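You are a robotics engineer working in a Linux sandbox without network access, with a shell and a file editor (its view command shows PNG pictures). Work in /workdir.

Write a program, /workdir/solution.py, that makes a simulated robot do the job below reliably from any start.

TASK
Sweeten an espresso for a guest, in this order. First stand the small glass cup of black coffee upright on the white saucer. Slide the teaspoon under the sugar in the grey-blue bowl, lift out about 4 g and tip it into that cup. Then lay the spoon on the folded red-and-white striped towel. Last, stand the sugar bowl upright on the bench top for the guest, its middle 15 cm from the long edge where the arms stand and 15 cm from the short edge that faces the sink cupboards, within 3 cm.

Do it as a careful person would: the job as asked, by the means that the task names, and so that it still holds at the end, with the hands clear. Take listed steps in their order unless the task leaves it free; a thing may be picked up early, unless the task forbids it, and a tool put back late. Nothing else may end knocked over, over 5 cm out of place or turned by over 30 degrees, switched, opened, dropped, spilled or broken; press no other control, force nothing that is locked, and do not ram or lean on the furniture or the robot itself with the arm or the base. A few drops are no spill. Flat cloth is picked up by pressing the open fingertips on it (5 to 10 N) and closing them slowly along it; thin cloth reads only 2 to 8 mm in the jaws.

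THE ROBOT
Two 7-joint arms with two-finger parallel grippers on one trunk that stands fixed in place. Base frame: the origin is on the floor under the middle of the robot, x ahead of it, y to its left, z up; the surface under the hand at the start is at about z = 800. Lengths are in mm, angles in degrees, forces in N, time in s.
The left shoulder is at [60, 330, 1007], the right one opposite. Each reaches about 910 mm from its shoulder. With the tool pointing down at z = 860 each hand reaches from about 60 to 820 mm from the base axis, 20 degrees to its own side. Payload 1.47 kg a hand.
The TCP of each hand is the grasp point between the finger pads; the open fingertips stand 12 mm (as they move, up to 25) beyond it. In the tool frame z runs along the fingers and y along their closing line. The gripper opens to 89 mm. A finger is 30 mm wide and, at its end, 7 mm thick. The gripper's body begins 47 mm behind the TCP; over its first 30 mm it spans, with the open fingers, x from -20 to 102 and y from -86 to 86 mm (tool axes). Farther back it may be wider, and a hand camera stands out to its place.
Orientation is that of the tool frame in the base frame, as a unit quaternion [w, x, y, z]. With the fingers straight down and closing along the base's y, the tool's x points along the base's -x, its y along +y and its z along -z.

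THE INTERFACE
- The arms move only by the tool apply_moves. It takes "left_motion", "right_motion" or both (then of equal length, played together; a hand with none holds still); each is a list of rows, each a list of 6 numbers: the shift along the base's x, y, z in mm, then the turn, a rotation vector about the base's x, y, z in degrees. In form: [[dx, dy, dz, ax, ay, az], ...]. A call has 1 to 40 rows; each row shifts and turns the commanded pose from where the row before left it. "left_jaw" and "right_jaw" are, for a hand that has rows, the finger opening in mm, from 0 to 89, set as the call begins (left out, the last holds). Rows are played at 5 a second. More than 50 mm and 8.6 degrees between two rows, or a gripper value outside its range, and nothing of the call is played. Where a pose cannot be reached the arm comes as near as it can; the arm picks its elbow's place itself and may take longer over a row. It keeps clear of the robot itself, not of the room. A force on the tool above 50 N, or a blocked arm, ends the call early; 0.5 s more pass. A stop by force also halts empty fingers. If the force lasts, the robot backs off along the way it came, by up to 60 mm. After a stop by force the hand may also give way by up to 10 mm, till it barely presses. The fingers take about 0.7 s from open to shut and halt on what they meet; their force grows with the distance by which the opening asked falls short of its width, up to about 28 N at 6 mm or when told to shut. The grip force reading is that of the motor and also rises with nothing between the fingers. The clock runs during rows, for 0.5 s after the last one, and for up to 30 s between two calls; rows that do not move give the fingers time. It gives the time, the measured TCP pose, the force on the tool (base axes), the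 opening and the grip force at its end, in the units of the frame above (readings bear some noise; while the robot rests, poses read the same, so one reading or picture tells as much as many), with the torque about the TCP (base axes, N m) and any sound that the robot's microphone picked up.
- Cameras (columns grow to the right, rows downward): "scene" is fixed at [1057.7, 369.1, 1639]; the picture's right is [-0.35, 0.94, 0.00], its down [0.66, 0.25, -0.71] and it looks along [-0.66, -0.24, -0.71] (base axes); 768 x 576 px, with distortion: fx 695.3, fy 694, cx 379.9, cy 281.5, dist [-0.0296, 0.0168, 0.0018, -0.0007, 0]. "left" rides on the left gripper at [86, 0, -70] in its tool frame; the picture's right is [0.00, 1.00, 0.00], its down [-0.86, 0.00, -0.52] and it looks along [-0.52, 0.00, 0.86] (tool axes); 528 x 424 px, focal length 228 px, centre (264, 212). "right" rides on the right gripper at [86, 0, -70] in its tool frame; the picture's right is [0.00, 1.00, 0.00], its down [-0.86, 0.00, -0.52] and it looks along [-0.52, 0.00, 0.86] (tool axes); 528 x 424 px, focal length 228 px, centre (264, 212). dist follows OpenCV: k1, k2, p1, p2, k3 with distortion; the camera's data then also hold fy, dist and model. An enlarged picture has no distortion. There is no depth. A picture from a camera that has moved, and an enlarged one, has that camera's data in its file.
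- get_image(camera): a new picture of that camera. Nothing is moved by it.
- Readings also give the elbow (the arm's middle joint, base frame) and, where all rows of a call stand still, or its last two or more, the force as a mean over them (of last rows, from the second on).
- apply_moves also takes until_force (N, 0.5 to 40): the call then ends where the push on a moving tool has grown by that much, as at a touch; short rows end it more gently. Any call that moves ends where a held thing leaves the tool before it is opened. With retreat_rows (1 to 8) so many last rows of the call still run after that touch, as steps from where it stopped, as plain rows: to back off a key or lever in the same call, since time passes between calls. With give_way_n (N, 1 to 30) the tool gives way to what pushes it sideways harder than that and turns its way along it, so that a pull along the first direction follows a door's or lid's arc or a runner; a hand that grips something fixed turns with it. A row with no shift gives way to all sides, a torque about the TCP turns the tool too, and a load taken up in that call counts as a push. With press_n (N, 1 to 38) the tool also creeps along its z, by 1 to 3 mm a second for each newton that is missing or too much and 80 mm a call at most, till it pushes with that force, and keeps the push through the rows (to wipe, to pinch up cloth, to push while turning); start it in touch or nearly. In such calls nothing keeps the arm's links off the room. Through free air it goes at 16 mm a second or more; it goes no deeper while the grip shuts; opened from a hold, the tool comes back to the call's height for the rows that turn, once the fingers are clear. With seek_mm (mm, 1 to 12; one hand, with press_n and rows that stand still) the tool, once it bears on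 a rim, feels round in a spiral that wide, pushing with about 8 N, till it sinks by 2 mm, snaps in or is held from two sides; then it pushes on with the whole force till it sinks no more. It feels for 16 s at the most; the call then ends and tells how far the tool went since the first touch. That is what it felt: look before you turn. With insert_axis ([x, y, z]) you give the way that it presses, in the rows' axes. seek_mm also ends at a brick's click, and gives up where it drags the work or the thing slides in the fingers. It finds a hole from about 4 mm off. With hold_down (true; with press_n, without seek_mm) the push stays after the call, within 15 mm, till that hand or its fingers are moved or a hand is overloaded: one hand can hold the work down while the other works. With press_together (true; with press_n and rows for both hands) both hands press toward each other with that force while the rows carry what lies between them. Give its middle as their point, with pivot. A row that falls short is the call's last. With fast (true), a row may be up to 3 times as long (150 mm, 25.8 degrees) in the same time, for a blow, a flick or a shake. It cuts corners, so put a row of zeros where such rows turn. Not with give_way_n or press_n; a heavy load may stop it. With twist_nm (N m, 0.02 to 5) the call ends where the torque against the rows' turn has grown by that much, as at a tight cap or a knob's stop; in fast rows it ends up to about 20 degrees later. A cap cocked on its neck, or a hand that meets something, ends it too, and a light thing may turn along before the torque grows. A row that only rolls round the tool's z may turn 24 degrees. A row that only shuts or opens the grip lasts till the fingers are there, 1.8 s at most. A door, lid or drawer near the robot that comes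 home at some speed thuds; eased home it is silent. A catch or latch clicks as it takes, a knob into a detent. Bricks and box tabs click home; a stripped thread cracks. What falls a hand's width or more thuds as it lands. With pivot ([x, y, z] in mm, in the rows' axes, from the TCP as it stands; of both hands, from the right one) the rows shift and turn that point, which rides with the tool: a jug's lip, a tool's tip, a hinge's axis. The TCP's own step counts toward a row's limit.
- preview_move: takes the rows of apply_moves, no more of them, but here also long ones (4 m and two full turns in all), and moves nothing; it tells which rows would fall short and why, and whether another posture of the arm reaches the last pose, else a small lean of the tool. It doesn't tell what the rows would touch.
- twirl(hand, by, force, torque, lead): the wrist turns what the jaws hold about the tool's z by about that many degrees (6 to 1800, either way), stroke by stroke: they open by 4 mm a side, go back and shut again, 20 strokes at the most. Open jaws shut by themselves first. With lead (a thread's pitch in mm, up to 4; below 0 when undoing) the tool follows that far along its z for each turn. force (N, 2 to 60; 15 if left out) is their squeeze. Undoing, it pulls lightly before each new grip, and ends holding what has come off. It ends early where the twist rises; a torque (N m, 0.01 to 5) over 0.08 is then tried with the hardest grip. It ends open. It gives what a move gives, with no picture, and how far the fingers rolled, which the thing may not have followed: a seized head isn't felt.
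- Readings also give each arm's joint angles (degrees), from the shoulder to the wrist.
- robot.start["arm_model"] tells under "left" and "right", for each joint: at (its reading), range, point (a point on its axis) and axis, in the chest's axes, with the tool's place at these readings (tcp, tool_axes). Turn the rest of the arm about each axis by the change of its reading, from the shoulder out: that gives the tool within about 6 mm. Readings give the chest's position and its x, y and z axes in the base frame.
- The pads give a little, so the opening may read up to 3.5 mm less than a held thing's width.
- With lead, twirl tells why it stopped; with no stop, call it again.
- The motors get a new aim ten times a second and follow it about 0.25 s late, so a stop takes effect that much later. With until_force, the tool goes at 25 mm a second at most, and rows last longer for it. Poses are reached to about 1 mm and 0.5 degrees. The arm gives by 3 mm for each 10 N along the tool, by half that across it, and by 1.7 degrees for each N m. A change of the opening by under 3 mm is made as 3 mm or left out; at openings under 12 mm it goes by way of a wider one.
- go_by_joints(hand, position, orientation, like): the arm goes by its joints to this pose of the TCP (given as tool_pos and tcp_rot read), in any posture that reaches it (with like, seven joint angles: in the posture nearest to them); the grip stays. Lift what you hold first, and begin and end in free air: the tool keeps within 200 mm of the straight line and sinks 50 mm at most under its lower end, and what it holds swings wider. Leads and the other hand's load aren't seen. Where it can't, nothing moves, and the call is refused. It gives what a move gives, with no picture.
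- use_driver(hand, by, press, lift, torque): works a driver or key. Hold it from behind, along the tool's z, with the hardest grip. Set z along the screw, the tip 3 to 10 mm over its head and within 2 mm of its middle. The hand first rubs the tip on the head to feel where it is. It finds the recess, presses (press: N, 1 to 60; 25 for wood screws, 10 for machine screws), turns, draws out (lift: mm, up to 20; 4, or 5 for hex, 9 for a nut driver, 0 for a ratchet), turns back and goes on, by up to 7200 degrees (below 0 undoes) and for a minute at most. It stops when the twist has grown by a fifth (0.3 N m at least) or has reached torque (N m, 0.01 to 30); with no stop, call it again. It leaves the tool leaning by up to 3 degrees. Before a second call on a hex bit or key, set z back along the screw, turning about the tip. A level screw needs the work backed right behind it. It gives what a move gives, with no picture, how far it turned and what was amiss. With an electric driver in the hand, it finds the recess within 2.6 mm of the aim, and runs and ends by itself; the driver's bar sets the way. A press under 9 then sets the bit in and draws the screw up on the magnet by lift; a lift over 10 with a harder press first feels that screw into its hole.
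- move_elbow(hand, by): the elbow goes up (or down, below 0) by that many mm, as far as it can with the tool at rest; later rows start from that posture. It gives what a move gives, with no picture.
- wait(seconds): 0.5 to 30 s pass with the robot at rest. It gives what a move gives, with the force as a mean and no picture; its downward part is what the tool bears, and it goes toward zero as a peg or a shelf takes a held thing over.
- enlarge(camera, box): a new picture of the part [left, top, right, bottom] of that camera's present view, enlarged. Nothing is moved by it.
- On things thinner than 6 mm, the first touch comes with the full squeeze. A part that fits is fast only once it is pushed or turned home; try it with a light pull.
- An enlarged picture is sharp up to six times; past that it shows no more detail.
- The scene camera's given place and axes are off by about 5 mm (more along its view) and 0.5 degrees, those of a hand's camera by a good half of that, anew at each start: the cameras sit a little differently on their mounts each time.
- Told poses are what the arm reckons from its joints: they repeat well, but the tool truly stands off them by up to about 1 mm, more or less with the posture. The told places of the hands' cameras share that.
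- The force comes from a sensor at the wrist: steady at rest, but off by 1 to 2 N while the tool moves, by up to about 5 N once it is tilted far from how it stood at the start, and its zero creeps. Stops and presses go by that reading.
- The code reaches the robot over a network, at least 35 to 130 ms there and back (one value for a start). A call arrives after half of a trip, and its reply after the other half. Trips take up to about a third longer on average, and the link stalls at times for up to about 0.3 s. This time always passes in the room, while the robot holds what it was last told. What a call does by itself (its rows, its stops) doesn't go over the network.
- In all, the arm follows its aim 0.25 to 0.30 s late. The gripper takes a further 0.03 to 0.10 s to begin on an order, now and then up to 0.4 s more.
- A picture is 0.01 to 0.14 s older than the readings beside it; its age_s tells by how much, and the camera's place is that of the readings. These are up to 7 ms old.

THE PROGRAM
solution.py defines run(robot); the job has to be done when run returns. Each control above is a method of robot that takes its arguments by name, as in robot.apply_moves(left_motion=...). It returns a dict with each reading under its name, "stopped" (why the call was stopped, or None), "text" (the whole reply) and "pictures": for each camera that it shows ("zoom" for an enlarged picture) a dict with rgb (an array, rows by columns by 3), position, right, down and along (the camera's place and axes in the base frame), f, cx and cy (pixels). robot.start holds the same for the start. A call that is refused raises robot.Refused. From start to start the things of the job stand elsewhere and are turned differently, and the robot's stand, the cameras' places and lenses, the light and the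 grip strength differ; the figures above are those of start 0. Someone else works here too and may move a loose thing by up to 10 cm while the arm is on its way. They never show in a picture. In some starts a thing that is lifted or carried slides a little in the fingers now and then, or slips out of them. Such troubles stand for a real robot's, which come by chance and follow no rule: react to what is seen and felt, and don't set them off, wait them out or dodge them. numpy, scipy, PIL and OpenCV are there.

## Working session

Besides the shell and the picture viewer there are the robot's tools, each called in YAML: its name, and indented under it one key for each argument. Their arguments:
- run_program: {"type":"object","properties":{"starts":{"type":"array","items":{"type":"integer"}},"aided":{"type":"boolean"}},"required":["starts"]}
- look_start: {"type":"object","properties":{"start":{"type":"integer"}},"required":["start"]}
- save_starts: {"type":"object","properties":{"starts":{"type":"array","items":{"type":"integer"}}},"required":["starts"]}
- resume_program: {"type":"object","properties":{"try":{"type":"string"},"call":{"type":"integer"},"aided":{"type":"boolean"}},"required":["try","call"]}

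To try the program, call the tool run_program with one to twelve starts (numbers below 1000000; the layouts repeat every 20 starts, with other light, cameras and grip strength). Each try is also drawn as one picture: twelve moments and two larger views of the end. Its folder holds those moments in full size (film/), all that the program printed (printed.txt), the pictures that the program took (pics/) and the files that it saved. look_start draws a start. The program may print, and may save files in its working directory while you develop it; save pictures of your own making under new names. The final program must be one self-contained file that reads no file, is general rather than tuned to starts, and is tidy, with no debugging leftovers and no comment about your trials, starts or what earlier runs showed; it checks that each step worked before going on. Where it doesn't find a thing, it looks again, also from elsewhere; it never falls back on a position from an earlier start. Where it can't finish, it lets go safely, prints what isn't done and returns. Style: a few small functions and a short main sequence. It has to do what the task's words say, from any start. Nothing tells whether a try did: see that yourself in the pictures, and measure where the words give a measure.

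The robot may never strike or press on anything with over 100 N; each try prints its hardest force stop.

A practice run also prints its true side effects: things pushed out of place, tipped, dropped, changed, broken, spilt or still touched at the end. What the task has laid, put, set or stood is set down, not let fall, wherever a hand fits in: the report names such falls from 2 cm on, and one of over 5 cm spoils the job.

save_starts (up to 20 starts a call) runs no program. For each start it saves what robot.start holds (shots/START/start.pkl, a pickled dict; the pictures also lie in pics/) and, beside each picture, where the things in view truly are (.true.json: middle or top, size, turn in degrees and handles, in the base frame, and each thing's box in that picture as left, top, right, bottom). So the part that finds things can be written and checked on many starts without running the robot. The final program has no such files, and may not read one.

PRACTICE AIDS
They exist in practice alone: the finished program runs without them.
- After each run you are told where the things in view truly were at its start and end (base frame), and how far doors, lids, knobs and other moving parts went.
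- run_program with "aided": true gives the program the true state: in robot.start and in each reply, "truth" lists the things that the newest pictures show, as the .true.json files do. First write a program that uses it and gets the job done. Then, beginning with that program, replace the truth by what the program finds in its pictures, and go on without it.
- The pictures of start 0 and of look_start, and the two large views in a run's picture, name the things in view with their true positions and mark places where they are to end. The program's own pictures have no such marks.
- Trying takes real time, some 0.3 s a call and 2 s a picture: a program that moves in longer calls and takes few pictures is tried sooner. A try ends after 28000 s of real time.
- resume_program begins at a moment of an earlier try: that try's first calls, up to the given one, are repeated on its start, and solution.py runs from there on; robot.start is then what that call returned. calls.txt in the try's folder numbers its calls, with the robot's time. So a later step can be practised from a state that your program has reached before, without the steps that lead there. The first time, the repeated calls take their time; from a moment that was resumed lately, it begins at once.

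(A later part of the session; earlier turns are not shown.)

```bash
cd /workdir && cat src/see.py
```

```text
# ---------------------------------------------------------------- the things and their shapes

BOX_HEIGHT, BOWL_HEIGHT, TOWEL_HEIGHT, SAUCER_WELL, CUP_HEIGHT = 54, 58, 16, 6, 76

FINGER = np.r_[edge((-14.3, 44.5, -22.5), (-14.3, 44.5, 5.5), 6), edge((-11.3, 44.5, 9.5), (11.7, 44.5, 9.5), 6),
               edge((15.7, 46.5, 9.5), (15.7, 50.5, 9.5), 3), edge((15.7, 51.5, 7.5), (15.7, 51.5, -4.5), 3)]
CUP = [ring(26.3, 75.5), ring(22.5, 28)]
CUP_HANDLE = [edge((32, -3.2, 62), (50, -3.2, 62), 6), edge((32, 3.2, 62), (50, 3.2, 62), 6),
              edge((50, -2.5, 60), (50, 2.5, 60), 2)]
SAUCER = [ring(75, 19, 40)]
BOWL = [np.r_[ring(47, BOWL_HEIGHT), ring(44.3, BOWL_HEIGHT)]]
SPOON_EDGE = np.array([(-70, 1.5, 2), (-66, 4.2, 1.5), (-55, 4.4, 1.5), (-43, 4, 2.5), (-31, 3.5, 4), (-19, 3, 5.5),
                       (-7, 2.5, 8), (5, 2.1, 10.5), (14, 1.8, 12.5), (22, 1.9, 12.5), (24, 3, 12), (26, 6.5, 11),
                       (30, 10.3, 9.5), (35, 12.8, 8.3), (40, 14, 7.5), (45, 14.4, 7.2), (50, 14, 7.2), (55, 12.7, 7.6),
                       (60, 10.7, 8.2), (65, 7.7, 9), (69, 3.8, 9.8), (70, 0, 10)])
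HANDLE, NECK, SCOOP = (mirrored(line(*part)) for part in (SPOON_EDGE[:10], SPOON_EDGE[6:10], SPOON_EDGE[10:]))
SPOON = [mirrored(np.r_[line((-70, 0, 2), *SPOON_EDGE[:2]), edge(*SPOON_EDGE[1:3], 2)]),
         *(mirrored(line(*part)) for part in (SPOON_EDGE[2:10], SPOON_EDGE[10:16], SPOON_EDGE[15:]))]
SCOOP_INSIDE = mirrored(np.r_[SPOON_EDGE[13:20] * (1, 0.2, 1), SPOON_EDGE[13:20] * (1, 0.6, 1)])
SPOON_SIDE = [np.r_[line((4, 0, 10), (11, 0, 11.4), (17, 0, 11.8), (21, 0, 10.8)),
                    line((4, 0, 12), (11, 0, 13.4), (17, 0, 13.8), (22, 0, 13))],
              line((23, 0, 9), (26, 0, 6), (30, 0, 3.5), (35, 0, 1.5), (40, 0, 0.4), (45, 0, 0), (50, 0, 0.2),
                   (55, 0, 1), (60, 0, 2.7), (65, 0, 5.4), (68, 0, 8))]
HANDLE_END, SCOOP_MIDDLE, SCOOP_FOOT = np.array([(-52, 0, 1.5), (47, 0, 8), (47, 0, 0)])


def ramp(values, low, high):
    return np.clip((values - low) / (high - low), 0, 1)


def grow(mask, pixels):
    return cv2.dilate(np.float32(mask), np.ones((2 * pixels + 1,) * 2))


def tones(picture):
    """The logarithms of red, green and blue, relative to the picture's prevailing colour."""
    logs = smooth(np.log(picture["rgb"] + 10.0), 0.8)
    return np.moveaxis(logs - np.median(logs[:260].reshape(-1, 3), 0), 2, 0)


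def stripes(picture):
    red, green, blue = tones(picture)
    return (red - green - 1.5 * np.abs(green - blue) > 0.3) * grow(blue > -0.15, 4)


def busy(picture):
    green = tones(picture)[1]
    return ramp(smooth(np.abs(green - smooth(green, 2)), 1.0), 0.02, 0.08)


def see_fingers(arm):
    """How far the open fingers seem shifted, which tells how the camera sits on its mount."""
    picture, fingers = arm.picture(), [FINGER, FINGER * (1, -1, 1)]
    marks = [(ramp(tones(picture)[1], -0.3, -0.7), mirrored(FINGER) * (0.8, 1, 1) - (0, 0, 3))]
    pose = fit(picture, fingers, arm.pose, grid(span(9, 1.5), span(9, 1.5), span(9, 1.5)), 0.5, marks)
    return np.zeros(3) if pose is None else apply(np.linalg.inv(arm.pose), pose[:3, 3])


def see_corner(arm):
    """The bench's corner between the long edge at the arms and the short edge on their right."""
    picture = arm.picture()
    red, green, blue = tones(picture)
    step = smooth(red - 2 * blue, 2) - smooth(red - 2 * blue, 10)
    top = ramp(red - blue, 0.25, 0.1) * ramp(green, -0.7, -0.4) * ramp(step, 0.02, -0.02)
    floor = ramp(step, 0, 0.04)
    short, long = edge((0, 0, 0), (240, 0, 0), 16), edge((0, 0, 0), (0, 240, 0), 16)
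    marks = [(top, short + (0, 9, 0)), (floor, short - (0, 9, 0)), (top, long + (9, 0, 0)), (floor, long - (9, 0, 0))]
    return next(scan(picture, arm.serves, [short, long], 5, 0.15, marks, heading=(-2, 0, 2)), None)


def locate(arm, near, roughly, closely):
    """Measures a thing where it is expected or, if it is not there, wherever it shows in the camera's view."""
    found = None if near is None else closely(near)
    if found is None:
        found = next((pose for pose in map(closely, roughly(arm.picture())) if pose is not None), None)
    return found


def see_cup(arm, near=None):
    """The cup's foot, with the x axis along its handle."""
    def roughly(picture):
        dark = ramp(tones(picture)[1], -0.2, -0.7)
        return scan(picture, arm.serves, CUP, 3, 0.08, [(dark, ring(12, 28, 10)), (1 - dark, ring(33, CUP_HEIGHT, 12))])

    def closely(near):
        picture = arm.close_up(apply(near, (0, 0, 60)), 62)
        cup = fit(picture, CUP, near, NEARBY, 0.3)
        turned = None if cup is None else fit(picture, CUP_HANDLE, cup, grid(heading=span(180, 2)), 0.3)
        return cup if turned is None else turned

    return locate(arm, near, roughly, closely)


def see_saucer(arm, near=None):
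    def roughly(picture):
        white = ramp(tones(picture)[2], -0.3, 0.2) * (1 - grow(stripes(picture), 3))
        return scan(picture, arm.serves, SAUCER, 3, 0.22, [(white, ring(65, 15, 20))])

    def closely(near):
        return fit(arm.close_up(apply(near, (0, 0, 20)), 105), SAUCER, near, NEARBY, 0.38)

    return locate(arm, near, roughly, closely)


def see_bowl(arm, near=None):
    """The sugar bowl's foot, on the box or on the bench."""
    def roughly(picture):
        red, _, blue = tones(picture)
        return scan(picture, arm.serves, BOWL, 3, 0.15, [(ramp(blue - red, 0.05, 0.25), ring(44.5, BOWL_HEIGHT, 12))], z=(0, BOX_HEIGHT))

    def closely(near):
        return fit(arm.close_up(apply(near, (0, 0, BOWL_HEIGHT)), 75), BOWL, near, NEARBY, 0.3)

    return locate(arm, near, roughly, closely)


def spoon_shades(picture):
    """Where the picture is grey, where it glints like steel, and where it shows bare bench or towel."""
    red, green, blue = tones(picture)
    striped, pixels = stripes(picture), picture["f"] / (picture["position"][2] - BENCH)
    contrast = np.sqrt(smooth((green - smooth(green, 6 * pixels)) ** 2, 3 * pixels))
    grey = ramp(np.abs(smooth(red - blue, 1.5)), 0.5, 0.3) * (1 - grow(striped, 2))
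    bare = ramp(green, -0.6, -0.3) * ramp(contrast, 0.15, 0.05) * ramp(np.abs(red - blue), 0.3, 0.15)
    return grey, grey * ramp(contrast, 0.05, 0.25), np.maximum(bare, 0.5 * grow(striped, 6))


def see_spoon(arm, near=None):
    """The spoon with its scoop on the bench or the towel; the x axis points to its tip and dips if the handle is up."""
    def roughly(picture):
        grey, glint, bare = spoon_shades(picture)
        lit = ramp(smooth(tones(picture)[1], 3), -1.0, -0.7)
        marks = [(lit * glint, half) for half in np.split(SCOOP_INSIDE, 2)]
        marks += [(busy(picture) * glint, SCOOP_INSIDE), (busy(picture) * lit * grey, SPOON_EDGE[2:10] * (1, 0, 1)),
                  (bare, mirrored(SPOON_EDGE[1::2] + (0, 16, 0)))]
        return scan(picture, arm.serves, [HANDLE[::2], SCOOP[::2]], 5, 0.01, marks, 0.1, heading=range(0, 360, 10))

    def closely(near):
        picture, foot = arm.close_up(apply(near, (0, 0, 8)), 100), apply(near, SCOOP_FOOT)
        on_towel = sample(smooth(stripes(picture), 30), project(picture, foot)) > 0.05
        frame = place(foot, BENCH + TOWEL_HEIGHT * on_towel, bearing(near[:2, 0]))
        steps = grid(span(15, 2.5), span(15, 2.5), 0, span(15, 3), range(-8, 48, 2))
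        past_end = 1 - 0.5 * busy(picture), grid((-75, -78, -81), span(4, 4), 2)[:, :3] - SCOOP_FOOT
        pose = fit(picture, [part - SCOOP_FOOT for part in SPOON], frame, steps, 0.32, [past_end], 0.1)
        if pose is None:
            return None
        hollow = project(picture, apply(pose, SCOOP_INSIDE - SCOOP_FOOT))
        shades = spoon_shades(picture)[1], ramp(smooth(tones(picture)[1], 1.5), 0.0, -0.25)
        log('   shades', [sample(shade, hollow).mean().round(2) for shade in shades], 'pitch', round(pitch_of(pose), 1))
        return pose @ shift(*-SCOOP_FOOT) if np.prod([sample(shade, hollow).mean() for shade in shades]) > 0.36 else None

    return locate(arm, near, roughly, closely)


def see_towel(arm, near=None):
    """The middle of the rectangle that the towel's red stripes span."""
    picture = arm.picture()
    points = on_plane(picture, cv2.medianBlur(stripes(picture), 3), BENCH + TOWEL_HEIGHT)
    if len(points) < 300:
        return None
    middle = np.median(points, 0)
    for _ in range(4):
        middle, size, _ = cv2.minAreaRect(np.float32(points[np.linalg.norm(points - middle, axis=1) < 115]))
    log('   towel size', size)
    return place(middle, BENCH + TOWEL_HEIGHT) if 115 < min(size) and max(size) < 185 else None


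def see_held_spoon(arm, guess, slide):
    """The spoon that is held by its handle's end, and the share of its scoop that sugar covers."""
    picture = arm.close_up(apply(guess, (34, 0, 10)), 38)
    steps = grid(span(slide, 2.5), span(3, 1.5), pitch=span(16, 1), roll=span(40, 8))
    pose = fit(picture, [NECK - HANDLE_END, SCOOP - HANDLE_END], guess @ shift(*HANDLE_END), steps, 0.25, faint=0.1)
    if pose is None:
        return None, None
    spoon = pose @ shift(*-HANDLE_END)
    return spoon, sample(smooth(busy(picture), 4), project(picture, apply(spoon, SCOOP_INSIDE))).mean()


def see_heap(arm, guess):
    """The spoon as seen from its side, and the grams on it by the area of the heap above its rim."""
    picture = arm.close_up(apply(guess, SCOOP_MIDDLE), 30)
    steps = grid(span(9, 1), pitch=span(10, 0.5))
    pose = fit(picture, [part - HANDLE_END for part in SPOON_SIDE], guess @ shift(*HANDLE_END), steps, 0.3, faint=0.05)
    if pose is None:
        return None, None
    spoon = pose @ shift(*-HANDLE_END)
    pixels = project(picture, apply(spoon, grid(np.arange(34, 72, 0.25), 0, np.arange(9.5, 21, 0.25))[:, :3]))
    shades = sample(smooth(picture["rgb"][..., 0], 0.8), pixels).reshape(152, -1)
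    wall, sugar = np.percentile(shades, (25, 98))
    white = np.uint8(shades > max(0.65 * wall + 0.35 * sugar, 1.4 * wall))
    area = np.cumprod(cv2.morphologyEx(white, cv2.MORPH_CLOSE, np.ones((9, 9))), 1).sum() / 16
    log('   heap area', area, wall, sugar)
    return spoon, 1.0 + 0.0225 * area
```

```bash
cd /workdir && cat src/job.py
```

```text
# ---------------------------------------------------------------- the job

CUP_GRIP = shift(-3, 0, 58) @ tool(35)
PICK_GRIP = shift(0, 0, 25.5) @ tool()
SCOOP_GRIP = shift(*HANDLE_END) @ tool(65) @ shift(z=-10)
RIM_GRIP = shift(0, -44, 54) @ tool()
FACE_DOWN = place((0, 0), 15.6, 0, 4.6) @ turn("x", 180)
TIP = shift(70, 0, 10)
RAISED, STEEP = 5.5, 17
GRAMS = 4.0

VIEWS = {
    "corner of the bench": [((600, -290), 0, 0), ((520, -380), 10, 40), ((640, -200), 0, 0, 1220)],
    "saucer": [((540, 280),), ((600, 120),), ((540, 460),), ((440, 200),)],
    "cup": [((640, 320),), ((640, 160),), ((620, 480),), ((480, 250),)],
    "sugar bowl": [((470, -130),), ((470, -290),), ((560, 0),)],
    "spoon": [((470, -290),), ((620, -150),), ((420, -140),), ((600, -380),), ((480, 80),)],
    "towel": [((620, -140),), ((580, -320),), ((580, 0),)],
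}
PARKED = {"left": (480, 360), "right": (500, -400)}
RESTING = {"left": [20, -33, -34, 136, 7, 58, -62], "right": [13, -31, -31, 136, 7, 52, -53]}
REACHING_ACROSS = [95, 30, -60, 98, 58, 42, -53]
ROLLED_OVER = [95, 30, -60, 98, 58, 42, 127]
SCOOPING = [41, -13, -19, 124, 28, 59, -80]
WATCHING = [45, -44, -17, 147, -20, 66, -142]


class Job:
    """What is known so far: places as poses in the base frame, the held spoon as a pose in the left hand."""

    def __init__(self, robot):
        readings = dict(robot.start)
        self.left, self.right = Arm(robot, "left", readings), Arm(robot, "right", readings)
        self.goal = self.cup = self.bowl = self.spoon = None
        self.sugar = "in the bowl"


def viewpoint(arm, xy, lean=28.0, heading=None, z=1150.0):
    """The hand's pose that has its camera over a place; at a lean of 31 degrees it looks straight down."""
    heading = arm.outward(np.array(xy), 165) if heading is None else heading
    return place(xy, z, heading) @ tool(lean) @ np.linalg.inv(CAMERA)


def park(arm):
    with suppress(Trouble):
        arm.swing(viewpoint(arm, PARKED[arm.side]), jaw=89)
    arm.go_by_joints(viewpoint(arm, PARKED[arm.side]), RESTING[arm.side])


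def search(arm, thing, see):
    for view in VIEWS[thing]:
        arm.swing(viewpoint(arm, *view), jaw=89)
        found = see(arm)
        if found is not None:
            return found
    raise Trouble(f"the {thing} was not found")


def apart(one, other):
    return np.linalg.norm(one[:2, 3] - other[:2, 3])


def come_down(arm, thing, see, target, grasp, heights, **options):
    """Closes in on a thing, looking at every height, and starts over if it has been moved."""
    level = 0
    for _ in range(5 * len(heights)):
        pose = shift(z=heights[level]) @ grasp(target)
        if level == 0:
            arm.swing(pose, **options)
        else:
            arm.move(pose, speed=80, until_force=8)
        seen = see(arm, target)
        if seen is not None and within(grasp(target), grasp(seen), *((30, 25) if level == 0 else (6, 10))):
            level += 1
        elif seen is not None or level > 0:
            arm.rise(heights[0] - heights[level], speed=80)
            level = 0
        else:
            break
        target = target if seen is None else seen
        if level == len(heights):
            return target
    raise Trouble(f"the {thing} was lost from sight")


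def survey(job):
    for arm in (job.left, job.right):
        arm.camera_error = arm.camera_error + see_fingers(arm)
    corner = search(job.right, "corner of the bench", see_corner)
    job.left.corner = job.right.corner = corner[:2, 3]
    job.goal = apply(corner, (150, 150, 0))[:2]


def cup_grasp(arm, cup):
    """Leans the hand away from the machines, with its closing line clear of the handle and its wrist bent."""
    headings = arm.reach(cup[:2, 3]) + np.r_[-60:-21, 22:61]
    off_handle = np.abs(wrap(2 * (headings - bearing(cup[:2, 0])))) / 2
    cost = np.abs(headings - heading_of(arm.aim)) + 20 * np.maximum(off_handle - 30, 0)
    return place(cup[:2, 3], cup[2, 3], headings[np.argmin(cost)]) @ CUP_GRIP


def seat_cup(job):
    arm = job.left
    saucer, cup = search(arm, "saucer", see_saucer), search(arm, "cup", see_cup)
    come_down(arm, "cup", see_cup, cup, lambda cup: cup_grasp(arm, cup), (130, 50, 0), jaw=82)
    arm.take("cup", 51, 59)
    arm.rise(44, speed=40)
    side = np.sign(heading_of(arm.aim) - arm.reach(arm.aim[:2, 3]))

    def over(saucer):
        xy = saucer[:2, 3]
        return place(xy, BENCH + SAUCER_WELL, arm.reach(xy) + side * max(38, arm.room(xy, 140))) @ CUP_GRIP

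    saucer = come_down(arm, "saucer", see_saucer, saucer, over, (38,), speed=80, spin=25)
    arm.move(shift(z=38) @ over(saucer), speed=40)
    arm.touch_down(62, force=4)
    arm.release(82)
    arm.rise(110, speed=100)
    job.cup, saucer = see_cup(arm, shift(z=SAUCER_WELL) @ saucer), see_saucer(arm, saucer)
    if job.cup is None or saucer is None or apart(job.cup, saucer) > 10:
        raise Trouble("the cup does not stand in the middle of the saucer")
    park(arm)


def settled(spoon):
    """The spoon's pose, taken as level unless it is propped up steeply."""
    level = place(spoon[:2, 3], apply(spoon, SCOOP_FOOT)[2], bearing(spoon[:2, 0]))
    return spoon if pitch_of(spoon) > STEEP else level


def leaning(job, spoon):
    """The turn that keeps the hand's body off the bowl or the cup when it takes a spoon lying close to one."""
    for vessel in (job.bowl, job.cup):
        ahead, aside, _ = apply(np.linalg.inv(spoon), vessel[:3, 3])
        if pitch_of(spoon) <= STEEP and np.hypot(max(ahead - 110, -45 - ahead, 0), max(abs(aside) - 86, 0)) < 55:
            toward = bearing(vessel[:2, 3] - spoon[:2, 3])
            return turn("z", toward) @ turn("y", -28) @ turn("z", -toward)
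    return None


def spoon_grasp(job, spoon):
    """The right hand's pose with its fingers across the spoon's neck."""
    spoon, reach = settled(spoon), job.right.reach(spoon[:2, 3])
    heading, lean = reach + np.clip(wrap(bearing(spoon[:2, 0]) - reach), -170, 170), leaning(job, spoon)
    return shift(*spoon[:3, 3]) @ (np.eye(4) if lean is None else lean) @ place((0, 0), 0, heading, pitch_of(spoon)) @ PICK_GRIP


def pick_spoon(job, spoon):
    """The right hand takes the spoon to the place that is free for the bowl; tells whether it lay face down.

    On the bare bench a raised handle means face down, so a spoon that lay awkwardly is put there and taken anew."""
    arm = job.right
    for _ in range(3):
        spoon = come_down(arm, "spoon", see_spoon, spoon, lambda spoon: spoon_grasp(job, spoon), (130, 45, 22), jaw=22)
        pitch, spoon = pitch_of(spoon), settled(spoon)
        crowded = leaning(job, spoon) is not None
        arm.move(shift(z=22) @ spoon_grasp(job, spoon), jaw=15 if crowded else 22)
        arm.follow([shift(z=-25 if pitch > STEEP else -45) @ arm.aim], speed=12, until_force=3)
        arm.rise(0.5)
        arm.take("spoon", 3.5, 9)
        free = place(job.goal, BENCH, bearing(spoon[:2, 0]) + arm.reach(job.goal) - arm.reach(spoon[:2, 3]))
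        landing = free @ np.linalg.inv(spoon) @ arm.aim
        arm.rise(135 if spoon[1, 3] > job.bowl[1, 3] - 90 else 22, speed=60)
        arm.move(shift(z=arm.aim[2, 3] - landing[2, 3]) @ landing, speed=100)
        arm.taken_at = landing
        if not crowded and (abs(pitch) < RAISED or (pitch < STEEP and apart(spoon, free) < 30)):
            return pitch > RAISED
        put_back(arm)
        arm.rise(130, speed=100)
        spoon = free
    raise Trouble("the spoon could not be taken squarely")


def meeting(job, height=38, pitch=28):
    """The spoon's pose where it changes hands."""
    return place(job.goal, BENCH + height, -65, pitch)


def standing_by(job):
    return shift(0, -100, 100) @ meeting(job) @ PICK_GRIP @ shift(z=-40)


def hand_over(job, face_down):
    """The left hand takes the spoon's end; for a spoon that is face down it comes rolled over, and then rolls back."""
    left, right = job.left, job.right
    meet = meeting(job, 100, 65) if face_down else meeting(job)
    grasp = meet @ (FACE_DOWN if face_down else np.eye(4)) @ SCOOP_GRIP
    right.swing(meeting(job, 22, 0) @ PICK_GRIP)
    right.taken_at = meeting(job, 0, 0) @ PICK_GRIP
    right.move(meet @ PICK_GRIP)
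    left.go_by_joints(shift(0, 60, 100) @ grasp @ shift(z=-70), ROLLED_OVER if face_down else REACHING_ACROSS)
    left.move(grasp @ shift(z=-70), jaw=24)
    right.make_sure()
    left.move(grasp, speed=60)
    left.take("spoon", 6, 11)
    left.taken_at, job.spoon = meeting(job, 14, 15) @ SCOOP_GRIP, np.linalg.inv(SCOOP_GRIP)
    right.release(24)
    right.move(right.aim @ shift(z=-40), standing_by(job))
    if face_down:
        left.move(*[grasp @ turn("z", roll) for roll in (60, 120, 180)])
        left.move(meeting(job, 60) @ SCOOP_GRIP, speed=80)
    check_spoon(job, slide=10)
    if not within(job.spoon, np.linalg.inv(SCOOP_GRIP), 22, 24):
        raise Trouble("the spoon sits askew in the left hand")


def check_spoon(job, slide=0):
    """Measures how the spoon sits in the left hand; tells whether there is sugar on it."""
    hand = job.left.pose
    spoon, covered = see_held_spoon(job.left, hand @ (np.linalg.inv(SCOOP_GRIP) if slide else job.spoon), slide)
    if spoon is None:
        raise Trouble("the spoon is not seen in the left hand")
    job.spoon = np.linalg.inv(hand) @ spoon
    return covered > 0.48


def spoon_at(job, frame, ahead, height, pitch, aside=0.0, roll=0.0):
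    """The left hand's pose that has the spoon's tip at a place in a vessel's frame."""
    tip = frame @ place((ahead, aside), height, 0, pitch) @ turn("x", roll)
    return tip @ np.linalg.inv(job.spoon @ TIP)


def lead_spoon(job, frame, way, **options):
    job.left.move(*[spoon_at(job, frame, *step) for step in way], **options)


def scoop(job, rim, lift_pitch):
    """Feels for the bowl's bottom, slides the spoon along it and lifts it out at a pitch that limits the heap."""
    arm = job.left
    lead_spoon(job, rim, [(-14, 5, 60), (-18, -12, 64), (-12, -38, 63)], speed=50, spin=25)
    arm.touch_down(24, force=1.2, speed=4)
    bottom = (arm.pose @ job.spoon @ TIP)[2, 3] - rim[2, 3]
    log('bottom', bottom)
    way = [(-8, bottom + 2, 61), (5, bottom + 1.5, 53), (18, bottom + 1.5, 46), (28, bottom + 3.5, 41),
           (31, bottom + 8, max(lift_pitch, 38)), (29, -25, lift_pitch), (26, -8, lift_pitch), (22, 0, 14)]
    lead_spoon(job, rim, way, speed=20, spin=15)


def weigh(job, rim):
    """Shows the spoonful side-on to the right hand's camera, against the bowl's dark wall."""
    readings = []
    for height in (3, -4):
        lead_spoon(job, rim, [(22, height, 12, -10, -15)], speed=20, spin=15, rest=2)
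        spoon, grams = see_heap(job.right, job.left.pose @ job.spoon)
        if spoon is None:
            return None
        job.spoon = np.linalg.inv(job.left.pose) @ spoon
        readings.append(grams)
    return np.mean(readings)


def rim_of(bowl):
    return place(bowl[:2, 3], bowl[2, 3] + BOWL_HEIGHT, -90)


def tip_back(job):
    lead_spoon(job, rim_of(job.bowl), [(8, -10, 30), (0, -20, 75), (-20, 30, 65)], speed=40, spin=25)
    job.sugar = "in the bowl"


def fill_spoon(job):
    left, right = job.left, job.right
    lift_pitch = 37.5
    for tried in range(6):
        above = spoon_at(job, rim_of(job.bowl), -20, 60, 35)
        left.swing(above, speed=100, spin=25)
        if tried == 0:
            left.go_by_joints(above, SCOOPING)
        bowl = see_bowl(left, job.bowl)
        if bowl is None:
            raise Trouble("the sugar bowl was lost from sight")
        job.bowl, rim = bowl, rim_of(bowl)
        eye = shift(-192, 0, 73) @ place(rim[:2, 3], rim[2, 3], 180) @ tool(-12) @ np.linalg.inv(CAMERA)
        if tried == 0:
            right.go_by_joints(shift(0, -170, 80) @ eye, WATCHING, jaw=89)
        right.move(eye)
        scoop(job, rim, lift_pitch)
        grams = weigh(job, rim)
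        log('GRAMS', grams, 'pitch', lift_pitch)
        if grams is not None and abs(grams - GRAMS) < 0.6 + 0.1 * tried:
            lead_spoon(job, rim, [(20, 5, 10), (20, 35, 0)], speed=30, spin=15)
            job.sugar = "on the spoon"
            right.move(shift(0, -170, 80) @ eye)
            return
        tip_back(job)
        if grams is None or not within(job.spoon, np.linalg.inv(SCOOP_GRIP), 28, 30):
            raise Trouble("the spoon has shifted in the left hand")
        lift_pitch = np.clip(lift_pitch + np.clip(2 * (grams - GRAMS), -3, 3), 30, 42)
    raise Trouble("no spoonful came near enough to 4 g")


def pour(job):
    arm = job.left
    for _ in range(4):
        mouth = place(job.cup[:2, 3], BENCH + SAUCER_WELL + CUP_HEIGHT, arm.outward(job.cup[:2, 3], 344))
        lead_spoon(job, mouth, [(14, 65, 0)], speed=70, spin=15)
        cup = see_cup(arm, place(job.cup[:2, 3], BENCH + SAUCER_WELL))
        if cup is None:
            raise Trouble("the cup was lost from sight")
        moved, job.cup = apart(cup, job.cup), cup
        if moved < 10:
            break
    if not check_spoon(job):
        job.sugar = "in the bowl"
        raise Trouble("there is no sugar on the spoon")
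    mouth[:2, 3] = job.cup[:2, 3]
    lead_spoon(job, mouth, [(14, 20, 0), (12, 9, 15), (9, -1, 30), (7, -9, 45), (5, -13, 60), (2, -13, 82)],
               speed=30, spin=15, rest=3)
    job.sugar = "in the cup"
    lead_spoon(job, mouth, [(2, 20, 70), (8, 65, 30), (14, 65, 0)], speed=60, spin=30)
    if check_spoon(job):
        job.sugar = "on the spoon"
        raise Trouble("sugar is left on the spoon")


def sweeten(job):
    if job.sugar == "in the cup":
        return
    if not job.left.holding():
        job.sugar, job.bowl = "in the bowl", search(job.right, "sugar bowl", see_bowl)
        hand_over(job, face_down=pick_spoon(job, search(job.right, "spoon", see_spoon)))
        job.left.rise(70, speed=60)
        fill_spoon(job)
    pour(job)


def bring_back(job):
    """The left hand brings the empty spoon to just over the place where it changes hands."""
    arm, home = job.left, meeting(job, 48) @ np.linalg.inv(job.spoon)
    if not within(arm.aim, home, 80, 45):
        arm.follow([shift(z=max(0, BENCH + 200 - (arm.aim @ job.spoon @ TIP)[2, 3])) @ arm.aim], speed=80)
        arm.go_by_joints(shift(z=170) @ home, REACHING_ACROSS)
    arm.move(home, speed=80)


def hand_back(job):
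    left, right, meet = job.left, job.right, meeting(job)
    grasp = meet @ shift(z=-6) @ PICK_GRIP
    right.swing(standing_by(job), jaw=24)
    bring_back(job)
    check_spoon(job, slide=10)
    left.move(meet @ np.linalg.inv(job.spoon))
    right.move(grasp @ shift(z=-40))
    right.move(grasp, speed=40)
    right.take("spoon", 4.5, 9)
    right.taken_at = meeting(job, 0, 0) @ PICK_GRIP
    left.release(24)
    left.move(left.aim @ shift(z=-70), shift(0, 60, 100) @ left.aim @ shift(z=-70))
    park(left)
    right.move(meeting(job, 22, 0) @ PICK_GRIP)


def lay_spoon(job):
    arm = job.right
    towel = search(arm, "towel", see_towel)
    if not job.left.holding():
        spoon = search(arm, "spoon", see_spoon)
        if apart(spoon, towel) < 50:
            return
        if pick_spoon(job, spoon):
            hand_over(job, face_down=True)
    if job.left.holding():
        hand_back(job)
    heading = arm.reach(towel[:2, 3])

    def over(towel):
        short = np.clip(np.linalg.norm(towel[:2, 3] - SHOULDER["right"]) - 695, 0, 45)
        return place(towel[:2, 3] - short * unit(heading), towel[2, 3] + 1, heading, -7) @ PICK_GRIP

    arm.swing(place(job.goal + (30, 0), BENCH + 44, heading, -7) @ PICK_GRIP, speed=100)
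    towel = come_down(arm, "towel", see_towel, towel, over, (27,), speed=100)
    arm.move(shift(z=27) @ over(towel), speed=60)
    arm.touch_down(40, force=3)
    arm.release(22)
    laid = place(arm.pose[:2, 3], towel[2, 3], heading)
    arm.rise(30, speed=80)
    arm.move(shift(*-25 * unit(heading), 60) @ arm.aim)
    spoon, towel = see_spoon(arm, laid), see_towel(arm)
    if spoon is None or towel is None or apart(spoon, towel) > 55:
        raise Trouble("the spoon does not lie on the towel")


def serve_bowl(job):
    arm, goal = job.right, place(job.goal, BENCH)

    def pinch(bowl):
        return place(bowl[:2, 3], bowl[2, 3], 90) @ RIM_GRIP

    bowl = come_down(arm, "sugar bowl", see_bowl, search(arm, "sugar bowl", see_bowl), pinch, (110, 40, 0), jaw=30)
    arm.take("sugar bowl", 4, 11)
    arm.rise(25, speed=40)
    past_box = job.goal + (bowl[:2, 3] - job.goal) * 85 / max(85, apart(bowl, goal))
    arm.move(pinch(place(past_box, bowl[2, 3] + 25)), shift(z=25) @ pinch(goal), speed=80)
    arm.touch_down(45, force=5)
    arm.release(30)
    arm.rise(110, speed=80)
    bowl = see_bowl(arm, goal)
    if bowl is None or apart(bowl, goal) > 15:
        raise Trouble("the sugar bowl does not stand in its place")


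def put_back(arm):
    """Sets what the hand holds down where it was taken."""
    home = arm.taken_at
    top = max(arm.aim[2, 3], home[2, 3] + 25)
    with suppress(Trouble):
        arm.rise(top - arm.aim[2, 3], speed=60)
        arm.swing(shift(z=top - home[2, 3]) @ home, speed=80, spin=25)
        arm.move(shift(z=25) @ home, speed=60)
    if arm.holding():
        arm.touch_down(arm.aim[2, 3] - home[2, 3] + 25, force=4)
    arm.release(min(89, arm.read("width") + 16))


def withdraw(job, arm):
    """Leaves a hand empty and out of the other's way."""
    if arm is job.left and arm.holding() == "spoon":
        with suppress(Trouble):
            if job.sugar == "on the spoon":
                lead_spoon(job, rim_of(job.bowl), [(20, 50, 0), (20, 5, 10)], speed=60, spin=15)
                tip_back(job)
            bring_back(job)
    if arm.holding():
        put_back(arm)
    else:
        arm.release(min(89, arm.read("width") + 12))
    if arm.aim[2, 3] < 1010:
        arm.follow([arm.aim @ shift(z=-50)], speed=80)
        arm.follow([shift(z=max(0, 1010 - arm.aim[2, 3])) @ arm.aim], speed=100)
    park(arm)


def recover(job):
    """Parks both hands, an empty one first, for another attempt; a spoonful of sugar stays where it is."""
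    for arm in sorted((job.left, job.right), key=lambda arm: bool(arm.holding())):
        if not (arm is job.left and arm.holding() and job.sugar == "on the spoon"):
            withdraw(job, arm)


def attempt(job, step, tries):
    for _ in range(tries):
        try:
            log('STEP', step.__name__)
            return step(job)
        except Trouble as trouble:
            print(f"{trouble}.".capitalize())
            log('TROUBLE', trouble)
            recover(job)
    raise Trouble("every attempt failed")


STEPS = [
    (survey, 2, "find the bench's corner"),
    (seat_cup, 5, "stand the cup on the saucer"),
    (sweeten, 12, "tip the sugar into the cup"),
    (lay_spoon, 9, "lay the spoon on the towel"),
    (serve_bowl, 5, "stand the sugar bowl in its place"),
]


def run(robot):
    job = Job(robot)
    for index, (step, tries, _) in enumerate(STEPS):
        try:
            attempt(job, step, tries)
        except (Trouble, robot.Refused) as trouble:
            for arm in (job.right, job.left):
                with suppress(Trouble, robot.Refused):
                    withdraw(job, arm)
            print(f"Stopped: {trouble}. Not done:", "; ".join(words for _, _, words in STEPS[index:]))
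            return
    print("The job is done.")
```

```bash
cd /workdir && grep -v "^   [0-9]" runs/034_start27/log.txt | sed -n 58,200p; cat tools/show.py; cat src/debug.py
```

```text
   rec 18 spoonZ
   fit 0.39 of 0.32 [-2.7  0.8  0.  -0.  39.6  0. ]
   shades [np.float32(0.48), np.float32(0.54)] pitch 39.6
   rec 19 spoon
   fit 0.05 of 0.01 [-42.8 132.7   0.  288.9   0.    0. ]
   rec 20 spoonZ
   fit 0.36 of 0.32 [ 6.5 -0.6  0.  -0.8 39.4  0. ]
   shades [np.float32(0.48), np.float32(0.53)] pitch 39.4
   fit 0.03 of 0.01 [ 97.2 185.7   0.   97.    0.    0. ]
   rec 21 spoonZ
   fit 0.36 of 0.32 [ -1.6 -13.4   0.  -19.4  30.3   0. ]
   shades [np.float32(0.76), np.float32(0.0)] pitch 30.3
   fit 0.01 of 0.01 [-108.8  204.4    0.    88.     0.     0. ]
   rec 22 spoonZ
   fit 0.28 of 0.32 [12.4 -9.5  0.  15.7 24.2  0. ]
SEE spoon None
TROUBLE the spoon was lost from sight
BY JOINTS from [ 19 -33 -34 136   7  57 -62]
BY JOINTS from [ -2 -28 -19 136  17  53 -60]
STEP sweeten
   rec 23 bowl
   fit 0.58 of 0.15 [-22.8  82.7  54.    0.    0.    0. ]
   rec 24 bowlZ
   fit 0.62 of 0.3 [1.1 0.4 0.  0.  0.  0. ]
SEE bowl [449.9 -51.  854. ] 0 err [-0.1 -1. ]
   rec 25 spoon
   fit 0.15 of 0.01 [-31.6 132.3   0.  287.8   0.    0. ]
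   rec 26 spoonZ
   fit 0.64 of 0.32 [-6.9  0.5  0.   0.9 34.6  0. ]
   shades [np.float32(0.92), np.float32(0.77)] pitch 34.6
SEE spoon [ 439.8 -161.2  826.7] -71 err [-2.2  4.8]
   rec 27 spoonZ
   fit 0.31 of 0.32 [-1.2  1.3  0.   0.4 39.4  0. ]
   rec 28 spoon
   fit 0.05 of 0.01 [-40.4 135.6   0.  289.7   0.    0. ]
   rec 29 spoonZ
   fit 0.33 of 0.32 [ 9.1 -2.4  0.  -1.5 39.1  0. ]
   shades [np.float32(0.48), np.float32(0.52)] pitch 39.1
   fit 0.03 of 0.01 [ 99.4 186.2   0.   97.2   0.    0. ]
   rec 30 spoonZ
   fit 0.37 of 0.32 [ -1.2 -18.1   0.  -19.7  29.3   0. ]
   shades [np.float32(0.61), np.float32(0.1)] pitch 29.3
   fit 0.03 of 0.01 [ 99.4 186.2   0.   97.2   0.    0. ]
   rec 31 spoonZ
   fit 0.36 of 0.32 [ -1.2 -13.5   0.  -19.   29.6   0. ]
   shades [np.float32(0.75), np.float32(0.0)] pitch 29.6
SEE spoon None
TROUBLE the spoon was lost from sight
BY JOINTS from [ 19 -33 -34 136   7  57 -62]
BY JOINTS from [ 14 -31 -31 136   7  52 -53]
STEP sweeten
   rec 32 bowl
   fit 0.58 of 0.15 [-22.   81.1  54.    0.    0.    0. ]
   rec 33 bowlZ
   fit 0.64 of 0.3 [ 1.5 -0.2  0.   0.   0.   0. ]
SEE bowl [450.4 -50.6 854. ] 0 err [ 0.4 -0.6]
   rec 34 spoon
   fit 0.17 of 0.01 [-32.3 134.4   0.  288.7   0.    0. ]
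   rec 35 spoonZ
   fit 0.63 of 0.32 [-5.5  0.4  0.  -0.  34.2  0. ]
   shades [np.float32(0.93), np.float32(0.77)] pitch 34.2
SEE spoon [ 439.9 -161.4  826.4] -71 err [-2.1  4.6]
   rec 36 spoonZ
   fit 0.39 of 0.32 [-1.5  0.7  0.  -0.  40.2  0. ]
   shades [np.float32(0.49), np.float32(0.52)] pitch 40.2
   rec 37 spoon
   fit 0.07 of 0.01 [-39.4 133.    0.  288.3   0.    0. ]
   rec 38 spoonZ
   fit 0.41 of 0.32 [ 6.  -1.3  0.  -0.1 39.3  0. ]
   shades [np.float32(0.48), np.float32(0.5)] pitch 39.3
   fit 0.03 of 0.01 [ 98.4 188.5   0.   95.8   0.    0. ]
   rec 39 spoonZ
   fit 0.37 of 0.32 [ -2.6 -18.    0.  -18.8  29.7   0. ]
   shades [np.float32(0.57), np.float32(0.12)] pitch 29.7
   fit 0.03 of 0.01 [ 98.6 188.7   0.   96.    0.    0. ]
   rec 40 spoonZ
   fit 0.37 of 0.32 [ -2.8 -17.7   0.  -19.5  30.3   0. ]
   shades [np.float32(0.61), np.float32(0.12)] pitch 30.3
SEE spoon None
TROUBLE the spoon was lost from sight
BY JOINTS from [ 19 -33 -34 136   7  57 -62]
BY JOINTS from [ 12 -31 -30 136   8  52 -53]
STEP sweeten
   rec 41 bowl
   fit 0.59 of 0.15 [-22.2  81.1  54.    0.    0.    0. ]
   rec 42 bowlZ
   fit 0.62 of 0.3 [1.8 0.2 0.  0.  0.  0. ]
SEE bowl [450.5 -50.7 854. ] 0 err [ 0.5 -0.7]
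   rec 43 spoon
   fit 0.18 of 0.01 [-33.1 135.4   0.  288.4   0.    0. ]
   rec 44 spoonZ
   fit 0.64 of 0.32 [-3.6  0.5  0.   0.2 34.5  0. ]
   shades [np.float32(0.93), np.float32(0.77)] pitch 34.5
SEE spoon [ 440.  -161.7  826.6] -71 err [-2.   4.3]
   rec 45 spoonZ
   fit 0.36 of 0.32 [-3.1  0.9  0.  -0.1 39.2  0. ]
   shades [np.float32(0.48), np.float32(0.53)] pitch 39.2
   rec 46 spoon
   fit 0.06 of 0.01 [-41.8 133.6   0.  288.9   0.    0. ]
   rec 47 spoonZ
   fit 0.36 of 0.32 [ 6.3 -0.9  0.  -0.4 39.2  0. ]
   shades [np.float32(0.48), np.float32(0.54)] pitch 39.2
   fit 0.02 of 0.01 [ 97.9 189.1   0.   96.4   0.    0. ]
   rec 48 spoonZ
   fit 0.37 of 0.32 [ -3.8 -18.    0.  -19.2  29.9   0. ]
   shades [np.float32(0.58), np.float32(0.13)] pitch 29.9
   fit 0.01 of 0.01 [-108.3  206.5    0.    89.     0.     0. ]
   rec 49 spoonZ
   fit 0.29 of 0.32 [ 11.8 -11.1   0.   14.6  23.9   0. ]
SEE spoon None
TROUBLE the spoon was lost from sight
BY JOINTS from [ 19 -33 -34 136   7  57 -62]
BY JOINTS from [ 14 -31 -31 136   7  52 -52]
STEP sweeten
   rec 50 bowl
   fit 0.56 of 0.15 [-19.2  80.5  54.    0.    0.    0. ]
   rec 51 bowlZ
   fit 0.62 of 0.3 [-1.6 -0.8  0.   0.   0.   0. ]
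SEE bowl [449.7 -51.5 854. ] 0 err [-0.3 -1.5]
   rec 52 spoon
   fit 0.16 of 0.01 [-33.  133.    0.  288.3   0.    0. ]
   rec 53 spoonZ
   fit 0.65 of 0.32 [-5.2  0.6  0.   0.2 33.4  0. ]
   shades [np.float32(0.93), np.float32(0.75)] pitch 33.4
SEE spoon [ 439.8 -161.1  825.9] -72 err [-2.2  4.9]
   rec 54 spoonZ
   fit 0.38 of 0.32 [-1.7  1.3  0.   0.2 40.7  0. ]
   shades [np.float32(0.5), np.float32(0.53)] pitch 40.7
   rec 55 spoon
   fit 0.08 of 0.01 [-39.1 131.2   0.  290.2   0.    0. ]
   rec 56 spoonZ
   fit 0.4 of 0.32 [ 5.  -3.2  0.  -2.1 39.2  0. ]
   shades [np.float32(0.5), np.float32(0.51)] pitch 39.2
   fit 0.03 of 0.01 [ 99.  186.    0.   97.4   0.    0. ]
   rec 57 spoonZ
   fit 0.37 of 0.32 [ -0.8 -17.4   0.  -20.   30.4   0. ]
   shades [np.float32(0.61), np.float32(0.08)] pitch 30.4
   fit 0.01 of 0.01 [-106.7  205.4    0.    88.2    0.     0. ]
   rec 58 spoonZ
   fit 0.29 of 0.32 [ 11.1 -10.4   0.   15.2  24.7   0. ]
SEE spoon None
TROUBLE the spoon was lost from sight
BY JOINTS from [ 19 -33 -34 136   7  57 -62]
exec(open('/workdir/tools/v.py').read())
run=sys.argv[1]; n=int(sys.argv[2]); w=1440//n if n>2 else 528
ims=[]
for k in sys.argv[3:]:
    rr,k=(k.split(':') if ':' in k else (run,k))
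    r=get(glob.glob(f'/workdir/runs/{rr}/rec{int(k):03d}_*.pkl')[0]); ims.append(label(r['picture']['rgb'],r['name'],w/528))
ims+=[ims[0]*0]*(-len(ims)%n)
cv2.imwrite('/workdir/view/a.png',np.vstack([np.hstack(ims[k:k+n]) for k in range(0,len(ims),n)])[...,::-1])

import pickle as _pk
np.set_printoptions(precision=1, suppress=True, linewidth=200)
_f = open('log.txt', 'w')
def log(*a): print(*a, file=_f, flush=True)
ALL = {}
def T(rd):
    t = rd.get('truth')
    if t is not None:
        t = t['things'] if isinstance(t, dict) else t
        ALL.update({x['name']: x for x in t})
    return ALL
_play = Arm.play
def _logged(a, rows, jaw=None, **o):
    s = _play(a, rows, jaw, **o); p = a.pose
    log('  ', a.readings['t'], a.side[0], p[:3, 3].round(0), 'h', round(heading_of(p)), 'F', a.read('force'), 'w', a.read('width'), np.round(a.read('joint angles')).astype(int), 'ez', round(a.read('elbow')[2]), s and s[:80] or '')
    return s
Arm.play = _logged
_gbj = Arm.go_by_joints
def _g(a, *x, **o): log('BY JOINTS from', np.round(a.read('joint angles')).astype(int)); _gbj(a, *x, **o)
Arm.go_by_joints = _g
_n = [0]; _tag = ['x']
def record(arm, tag, picture, **extra):
    p = dict(picture); p['rgb'] = cv2.imencode('.png', p['rgb'])[1]
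    _n[0] += 1; log('   rec', _n[0], tag)
    _pk.dump(dict(tag=tag, side=arm.side, picture=p, pose=arm.pose, width=arm.read('width'), holding=arm.load, truth=dict(ALL), t=arm.readings['t'], calibrated=True, **extra), open(f'rec{_n[0]:03d}_{tag}.pkl', 'wb'))
class _Spy:
    def __init__(s, r): s._r = r
    def __getattr__(s, k):
        v = getattr(s._r, k)
        if k not in ('get_image', 'enlarge'): return v
        def f(**o):
            r = v(**o); T(r); return r
        return f
_init = Arm.__init__
def _i(a, robot, *x): T(robot.start); _init(a, _Spy(robot), *x)
Arm.__init__ = _i
_pic, _close = Arm.picture, Arm.close_up
def _p(a):
    p = _pic(a); record(a, _tag[0], p, args=_tag[1:]); return p
def _c(a, *x):
    p = _close(a, *x); record(a, _tag[0] + 'Z', p, args=_tag[1:]); return p
Arm.picture, Arm.close_up = _p, _c
def _true(k):
    t = ALL.get({'cup': 'small glass cup', 'bowl': 'sugar bowl', 'spoon': 'teaspoon', 'towel': 'folded tea towel', 'corner': 'sugar box'}.get(k, k))
    if t: return np.array(t['centre'][:2]) - (13 * unit(t['yaw']) if k == 'cup' else (120, 380) if k == 'corner' else 0)
def _wrap(k):
    f = globals()['see_' + k]
    def g(arm, *x):
        _tag[:] = [k, *x]; r = f(arm, *x)
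        if k in ('held_spoon', 'heap'):
            if r[0] is None: log('SEE', k, None)
            else:
                d = SCOOP_GRIP @ np.linalg.inv(arm.pose) @ r[0] if k != 'heap' else np.linalg.inv(x[0]) @ r[0]
                log('SEE', k, apply(d, HANDLE_END if k != 'heap' else SCOOP_MIDDLE) - (HANDLE_END if k != 'heap' else SCOOP_MIDDLE), Rotation.from_matrix(d[:3, :3]).as_euler('ZYX', degrees=True), round(float(r[1]), 2),
                    apply(np.linalg.inv(r[0]), ALL['teaspoon']['centre']) - (0, 0, 6) if ALL else '')
        elif k == 'fingers' or r is None: log('SEE', k, r)
        else: log('SEE', k, r[:3, 3], round(bearing(r[:2, 0])), 'err', r[:2, 3] - _true(k) if _true(k) is not None else '')
        return r
    globals()['see_' + k] = g
for _k in ('fingers', 'corner', 'cup', 'saucer', 'bowl', 'spoon', 'towel', 'held_spoon', 'heap'): _wrap(_k)
```

```bash
cd /workdir && grep -n -B32 -A25 TROUBLE runs/035_start202/log.txt
```

```text
82-   rec 19 spoonZ
83-   fit 0.52 of 0.32 [-2.9 -1.5  0.   0.6  1.2  0. ]
84-   shades [np.float32(0.99), np.float32(0.74)] pitch 1.2
85-SEE spoon [ 590.1 -328.7  801. ] -24 err [-0.9 -0.7]
86-   74.7 r [ 590. -328.  871.] h -24 F [0.1, -0.1, -0.1] w 21.8 [ 36  22 -40 111  18  53  12] ez 1263 
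87-   rec 20 spoonZ
88-   fit 0.27 of 0.32 [ -7.2  12.5   0.  -15.5  24.    0. ]
89-   rec 21 spoon
90-   fit 0.04 of 0.01 [-141.6   84.5    0.   153.     0.     0. ]
91-   rec 22 spoonZ
92-   fit 0.26 of 0.32 [5.3 1.6 0.  4.  5.1 0. ]
93-   fit 0.02 of 0.01 [-156.    48.4    0.   342.3    0.     0. ]
94-   rec 23 spoonZ
95-   fit 0.33 of 0.32 [-18.7 -12.8   0.    0.3  22.9   0. ]
96-   shades [np.float32(1.0), np.float32(0.87)] pitch 22.9
97-SEE spoon [ 495.  -324.3  818.3] -17 err [-188.    18.7]
98-   81.0 r [ 590. -329.  956.] h -24 F [-0.2, -0.3, -0.4] w 21.8 [ 37  15 -41 104  11  65  16] ez 1279 
99-   82.2 r [ 504. -326.  972.] h -17 F [-0.6, 0.6, 0.0] w 21.8 [ 32  16 -39  98  14  92   7] ez 1276 
100-   rec 24 spoonZ
101-   fit 0.04 of 0.32 [-6.3 18.8  0.  16.5 19.8  0. ]
102-   rec 25 spoon
103-   fit 0.06 of 0.01 [-216.2  100.4    0.    84.7    0.     0. ]
104-   rec 26 spoonZ
105-   fit 0.31 of 0.32 [  3.5  -0.6   0.  -16.   -9.6   0. ]
106-   fit 0.05 of 0.01 [-216.8  191.1    0.   276.8    0.     0. ]
107-   rec 27 spoonZ
108-   fit 0.28 of 0.32 [ -9.5   0.1   0.  -12.5  14.4   0. ]
109-   fit 0.03 of 0.01 [-129.   191.     0.   156.3    0.     0. ]
110-   rec 28 spoonZ
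111-   fit 0.44 of 0.32 [ 6.9 -9.9  0.  11.3 16.4  0. ]
112-   shades [np.float32(0.5), np.float32(0.51)] pitch 16.4
113-SEE spoon None
114:TROUBLE the spoon was lost from sight
115-   89.1 l [ 450.  391. 1047.] h -46 F [-0.4, 0.2, -0.2] w 88.8 [ 19 -33 -34 136   7  58 -62] ez 1277 
116-   89.9 l [ 450.  391. 1048.] h -46 F [-0.3, 0.1, -0.2] w 88.8 [ 19 -33 -34 136   7  58 -62] ez 1277 
117-BY JOINTS from [ 19 -33 -34 136   7  58 -62]
118-   91.6 l [ 450.  391. 1048.] h -46 F [-0.6, 0.1, -0.3] w 88.8 [ 19 -33 -34 136   7  58 -62] ez 1277 
119-   92.8 r [ 504. -327.  972.] h -17 F [-0.1, 0.1, 0.0] w 34.0 [ 31  17 -39  97  14  92   7] ez 1276 
120-   94.3 r [ 522. -332. 1017.] h -17 F [-0.5, 0.1, -0.2] w 34.0 [ 30  21 -42  86  16 102   5] ez 1267 
121-   95.1 r [ 522. -332. 1018.] h -17 F [-0.6, 0.0, -0.1] w 34.0 [ 30  21 -42  86  16 102   5] ez 1267 
122-   97.8 r [ 464. -423. 1048.] h 32 F [1.0, -0.2, 0.0] w 88.4 [ 36 -42 -48 136 -14  53 -36] ez 1249 
123-BY JOINTS from [ 36 -42 -48 136 -14  53 -36]
124-   99.8 r [ 464. -423. 1048.] h 32 F [0.9, -0.2, -0.2] w 88.4 [ 13 -31 -30 136   7  52 -52] ez 1282 
125-STEP sweeten
126-   102.2 r [ 451. -168. 1048.] h 63 F [1.2, -0.8, -0.2] w 88.4 [ 32 -26 -16 136  17  51 -56] ez 1292 
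127-   rec 29 bowl
128-   fit 0.69 of 0.15 [29.5 30.6 54.   0.   0.   0. ]
129-   rec 30 bowlZ
130-   fit 0.63 of 0.3 [-0.9  0.1  0.   0.   0.   0. ]
131-SEE bowl [ 497.4 -100.3  854. ] 0 err [-2.6 -0.3]
132-   105.5 r [ 448. -327. 1048.] h 59 F [1.0, -0.2, 0.0] w 88.4 [ 23 -31 -30 135  12  60 -69] ez 1281 
133-   rec 31 spoon
134-   fit 0.2 of 0.01 [213.  -50.    0.  334.9   0.    0. ]
135-   rec 32 spoonZ
136-   fit 0.58 of 0.32 [0.1 0.  0.  1.  1.4 0. ]
137-   shades [np.float32(0.87), np.float32(0.81)] pitch 1.4
138-SEE spoon [ 682.9 -342.   801.2] -24 err [-0.1  1. ]
139-   114.8 r [ 683. -342.  956.] h -24 F [0.0, -0.2, 0.0] w 21.8 [ 13  33 -20  76  11  74  16] ez 1227 
```

```bash
cd /workdir && python3 tools/show.py 034_start27 3 17 18 19 035_start202:20 035_start202:21 035_start202:23
```

```text
(no output)
```

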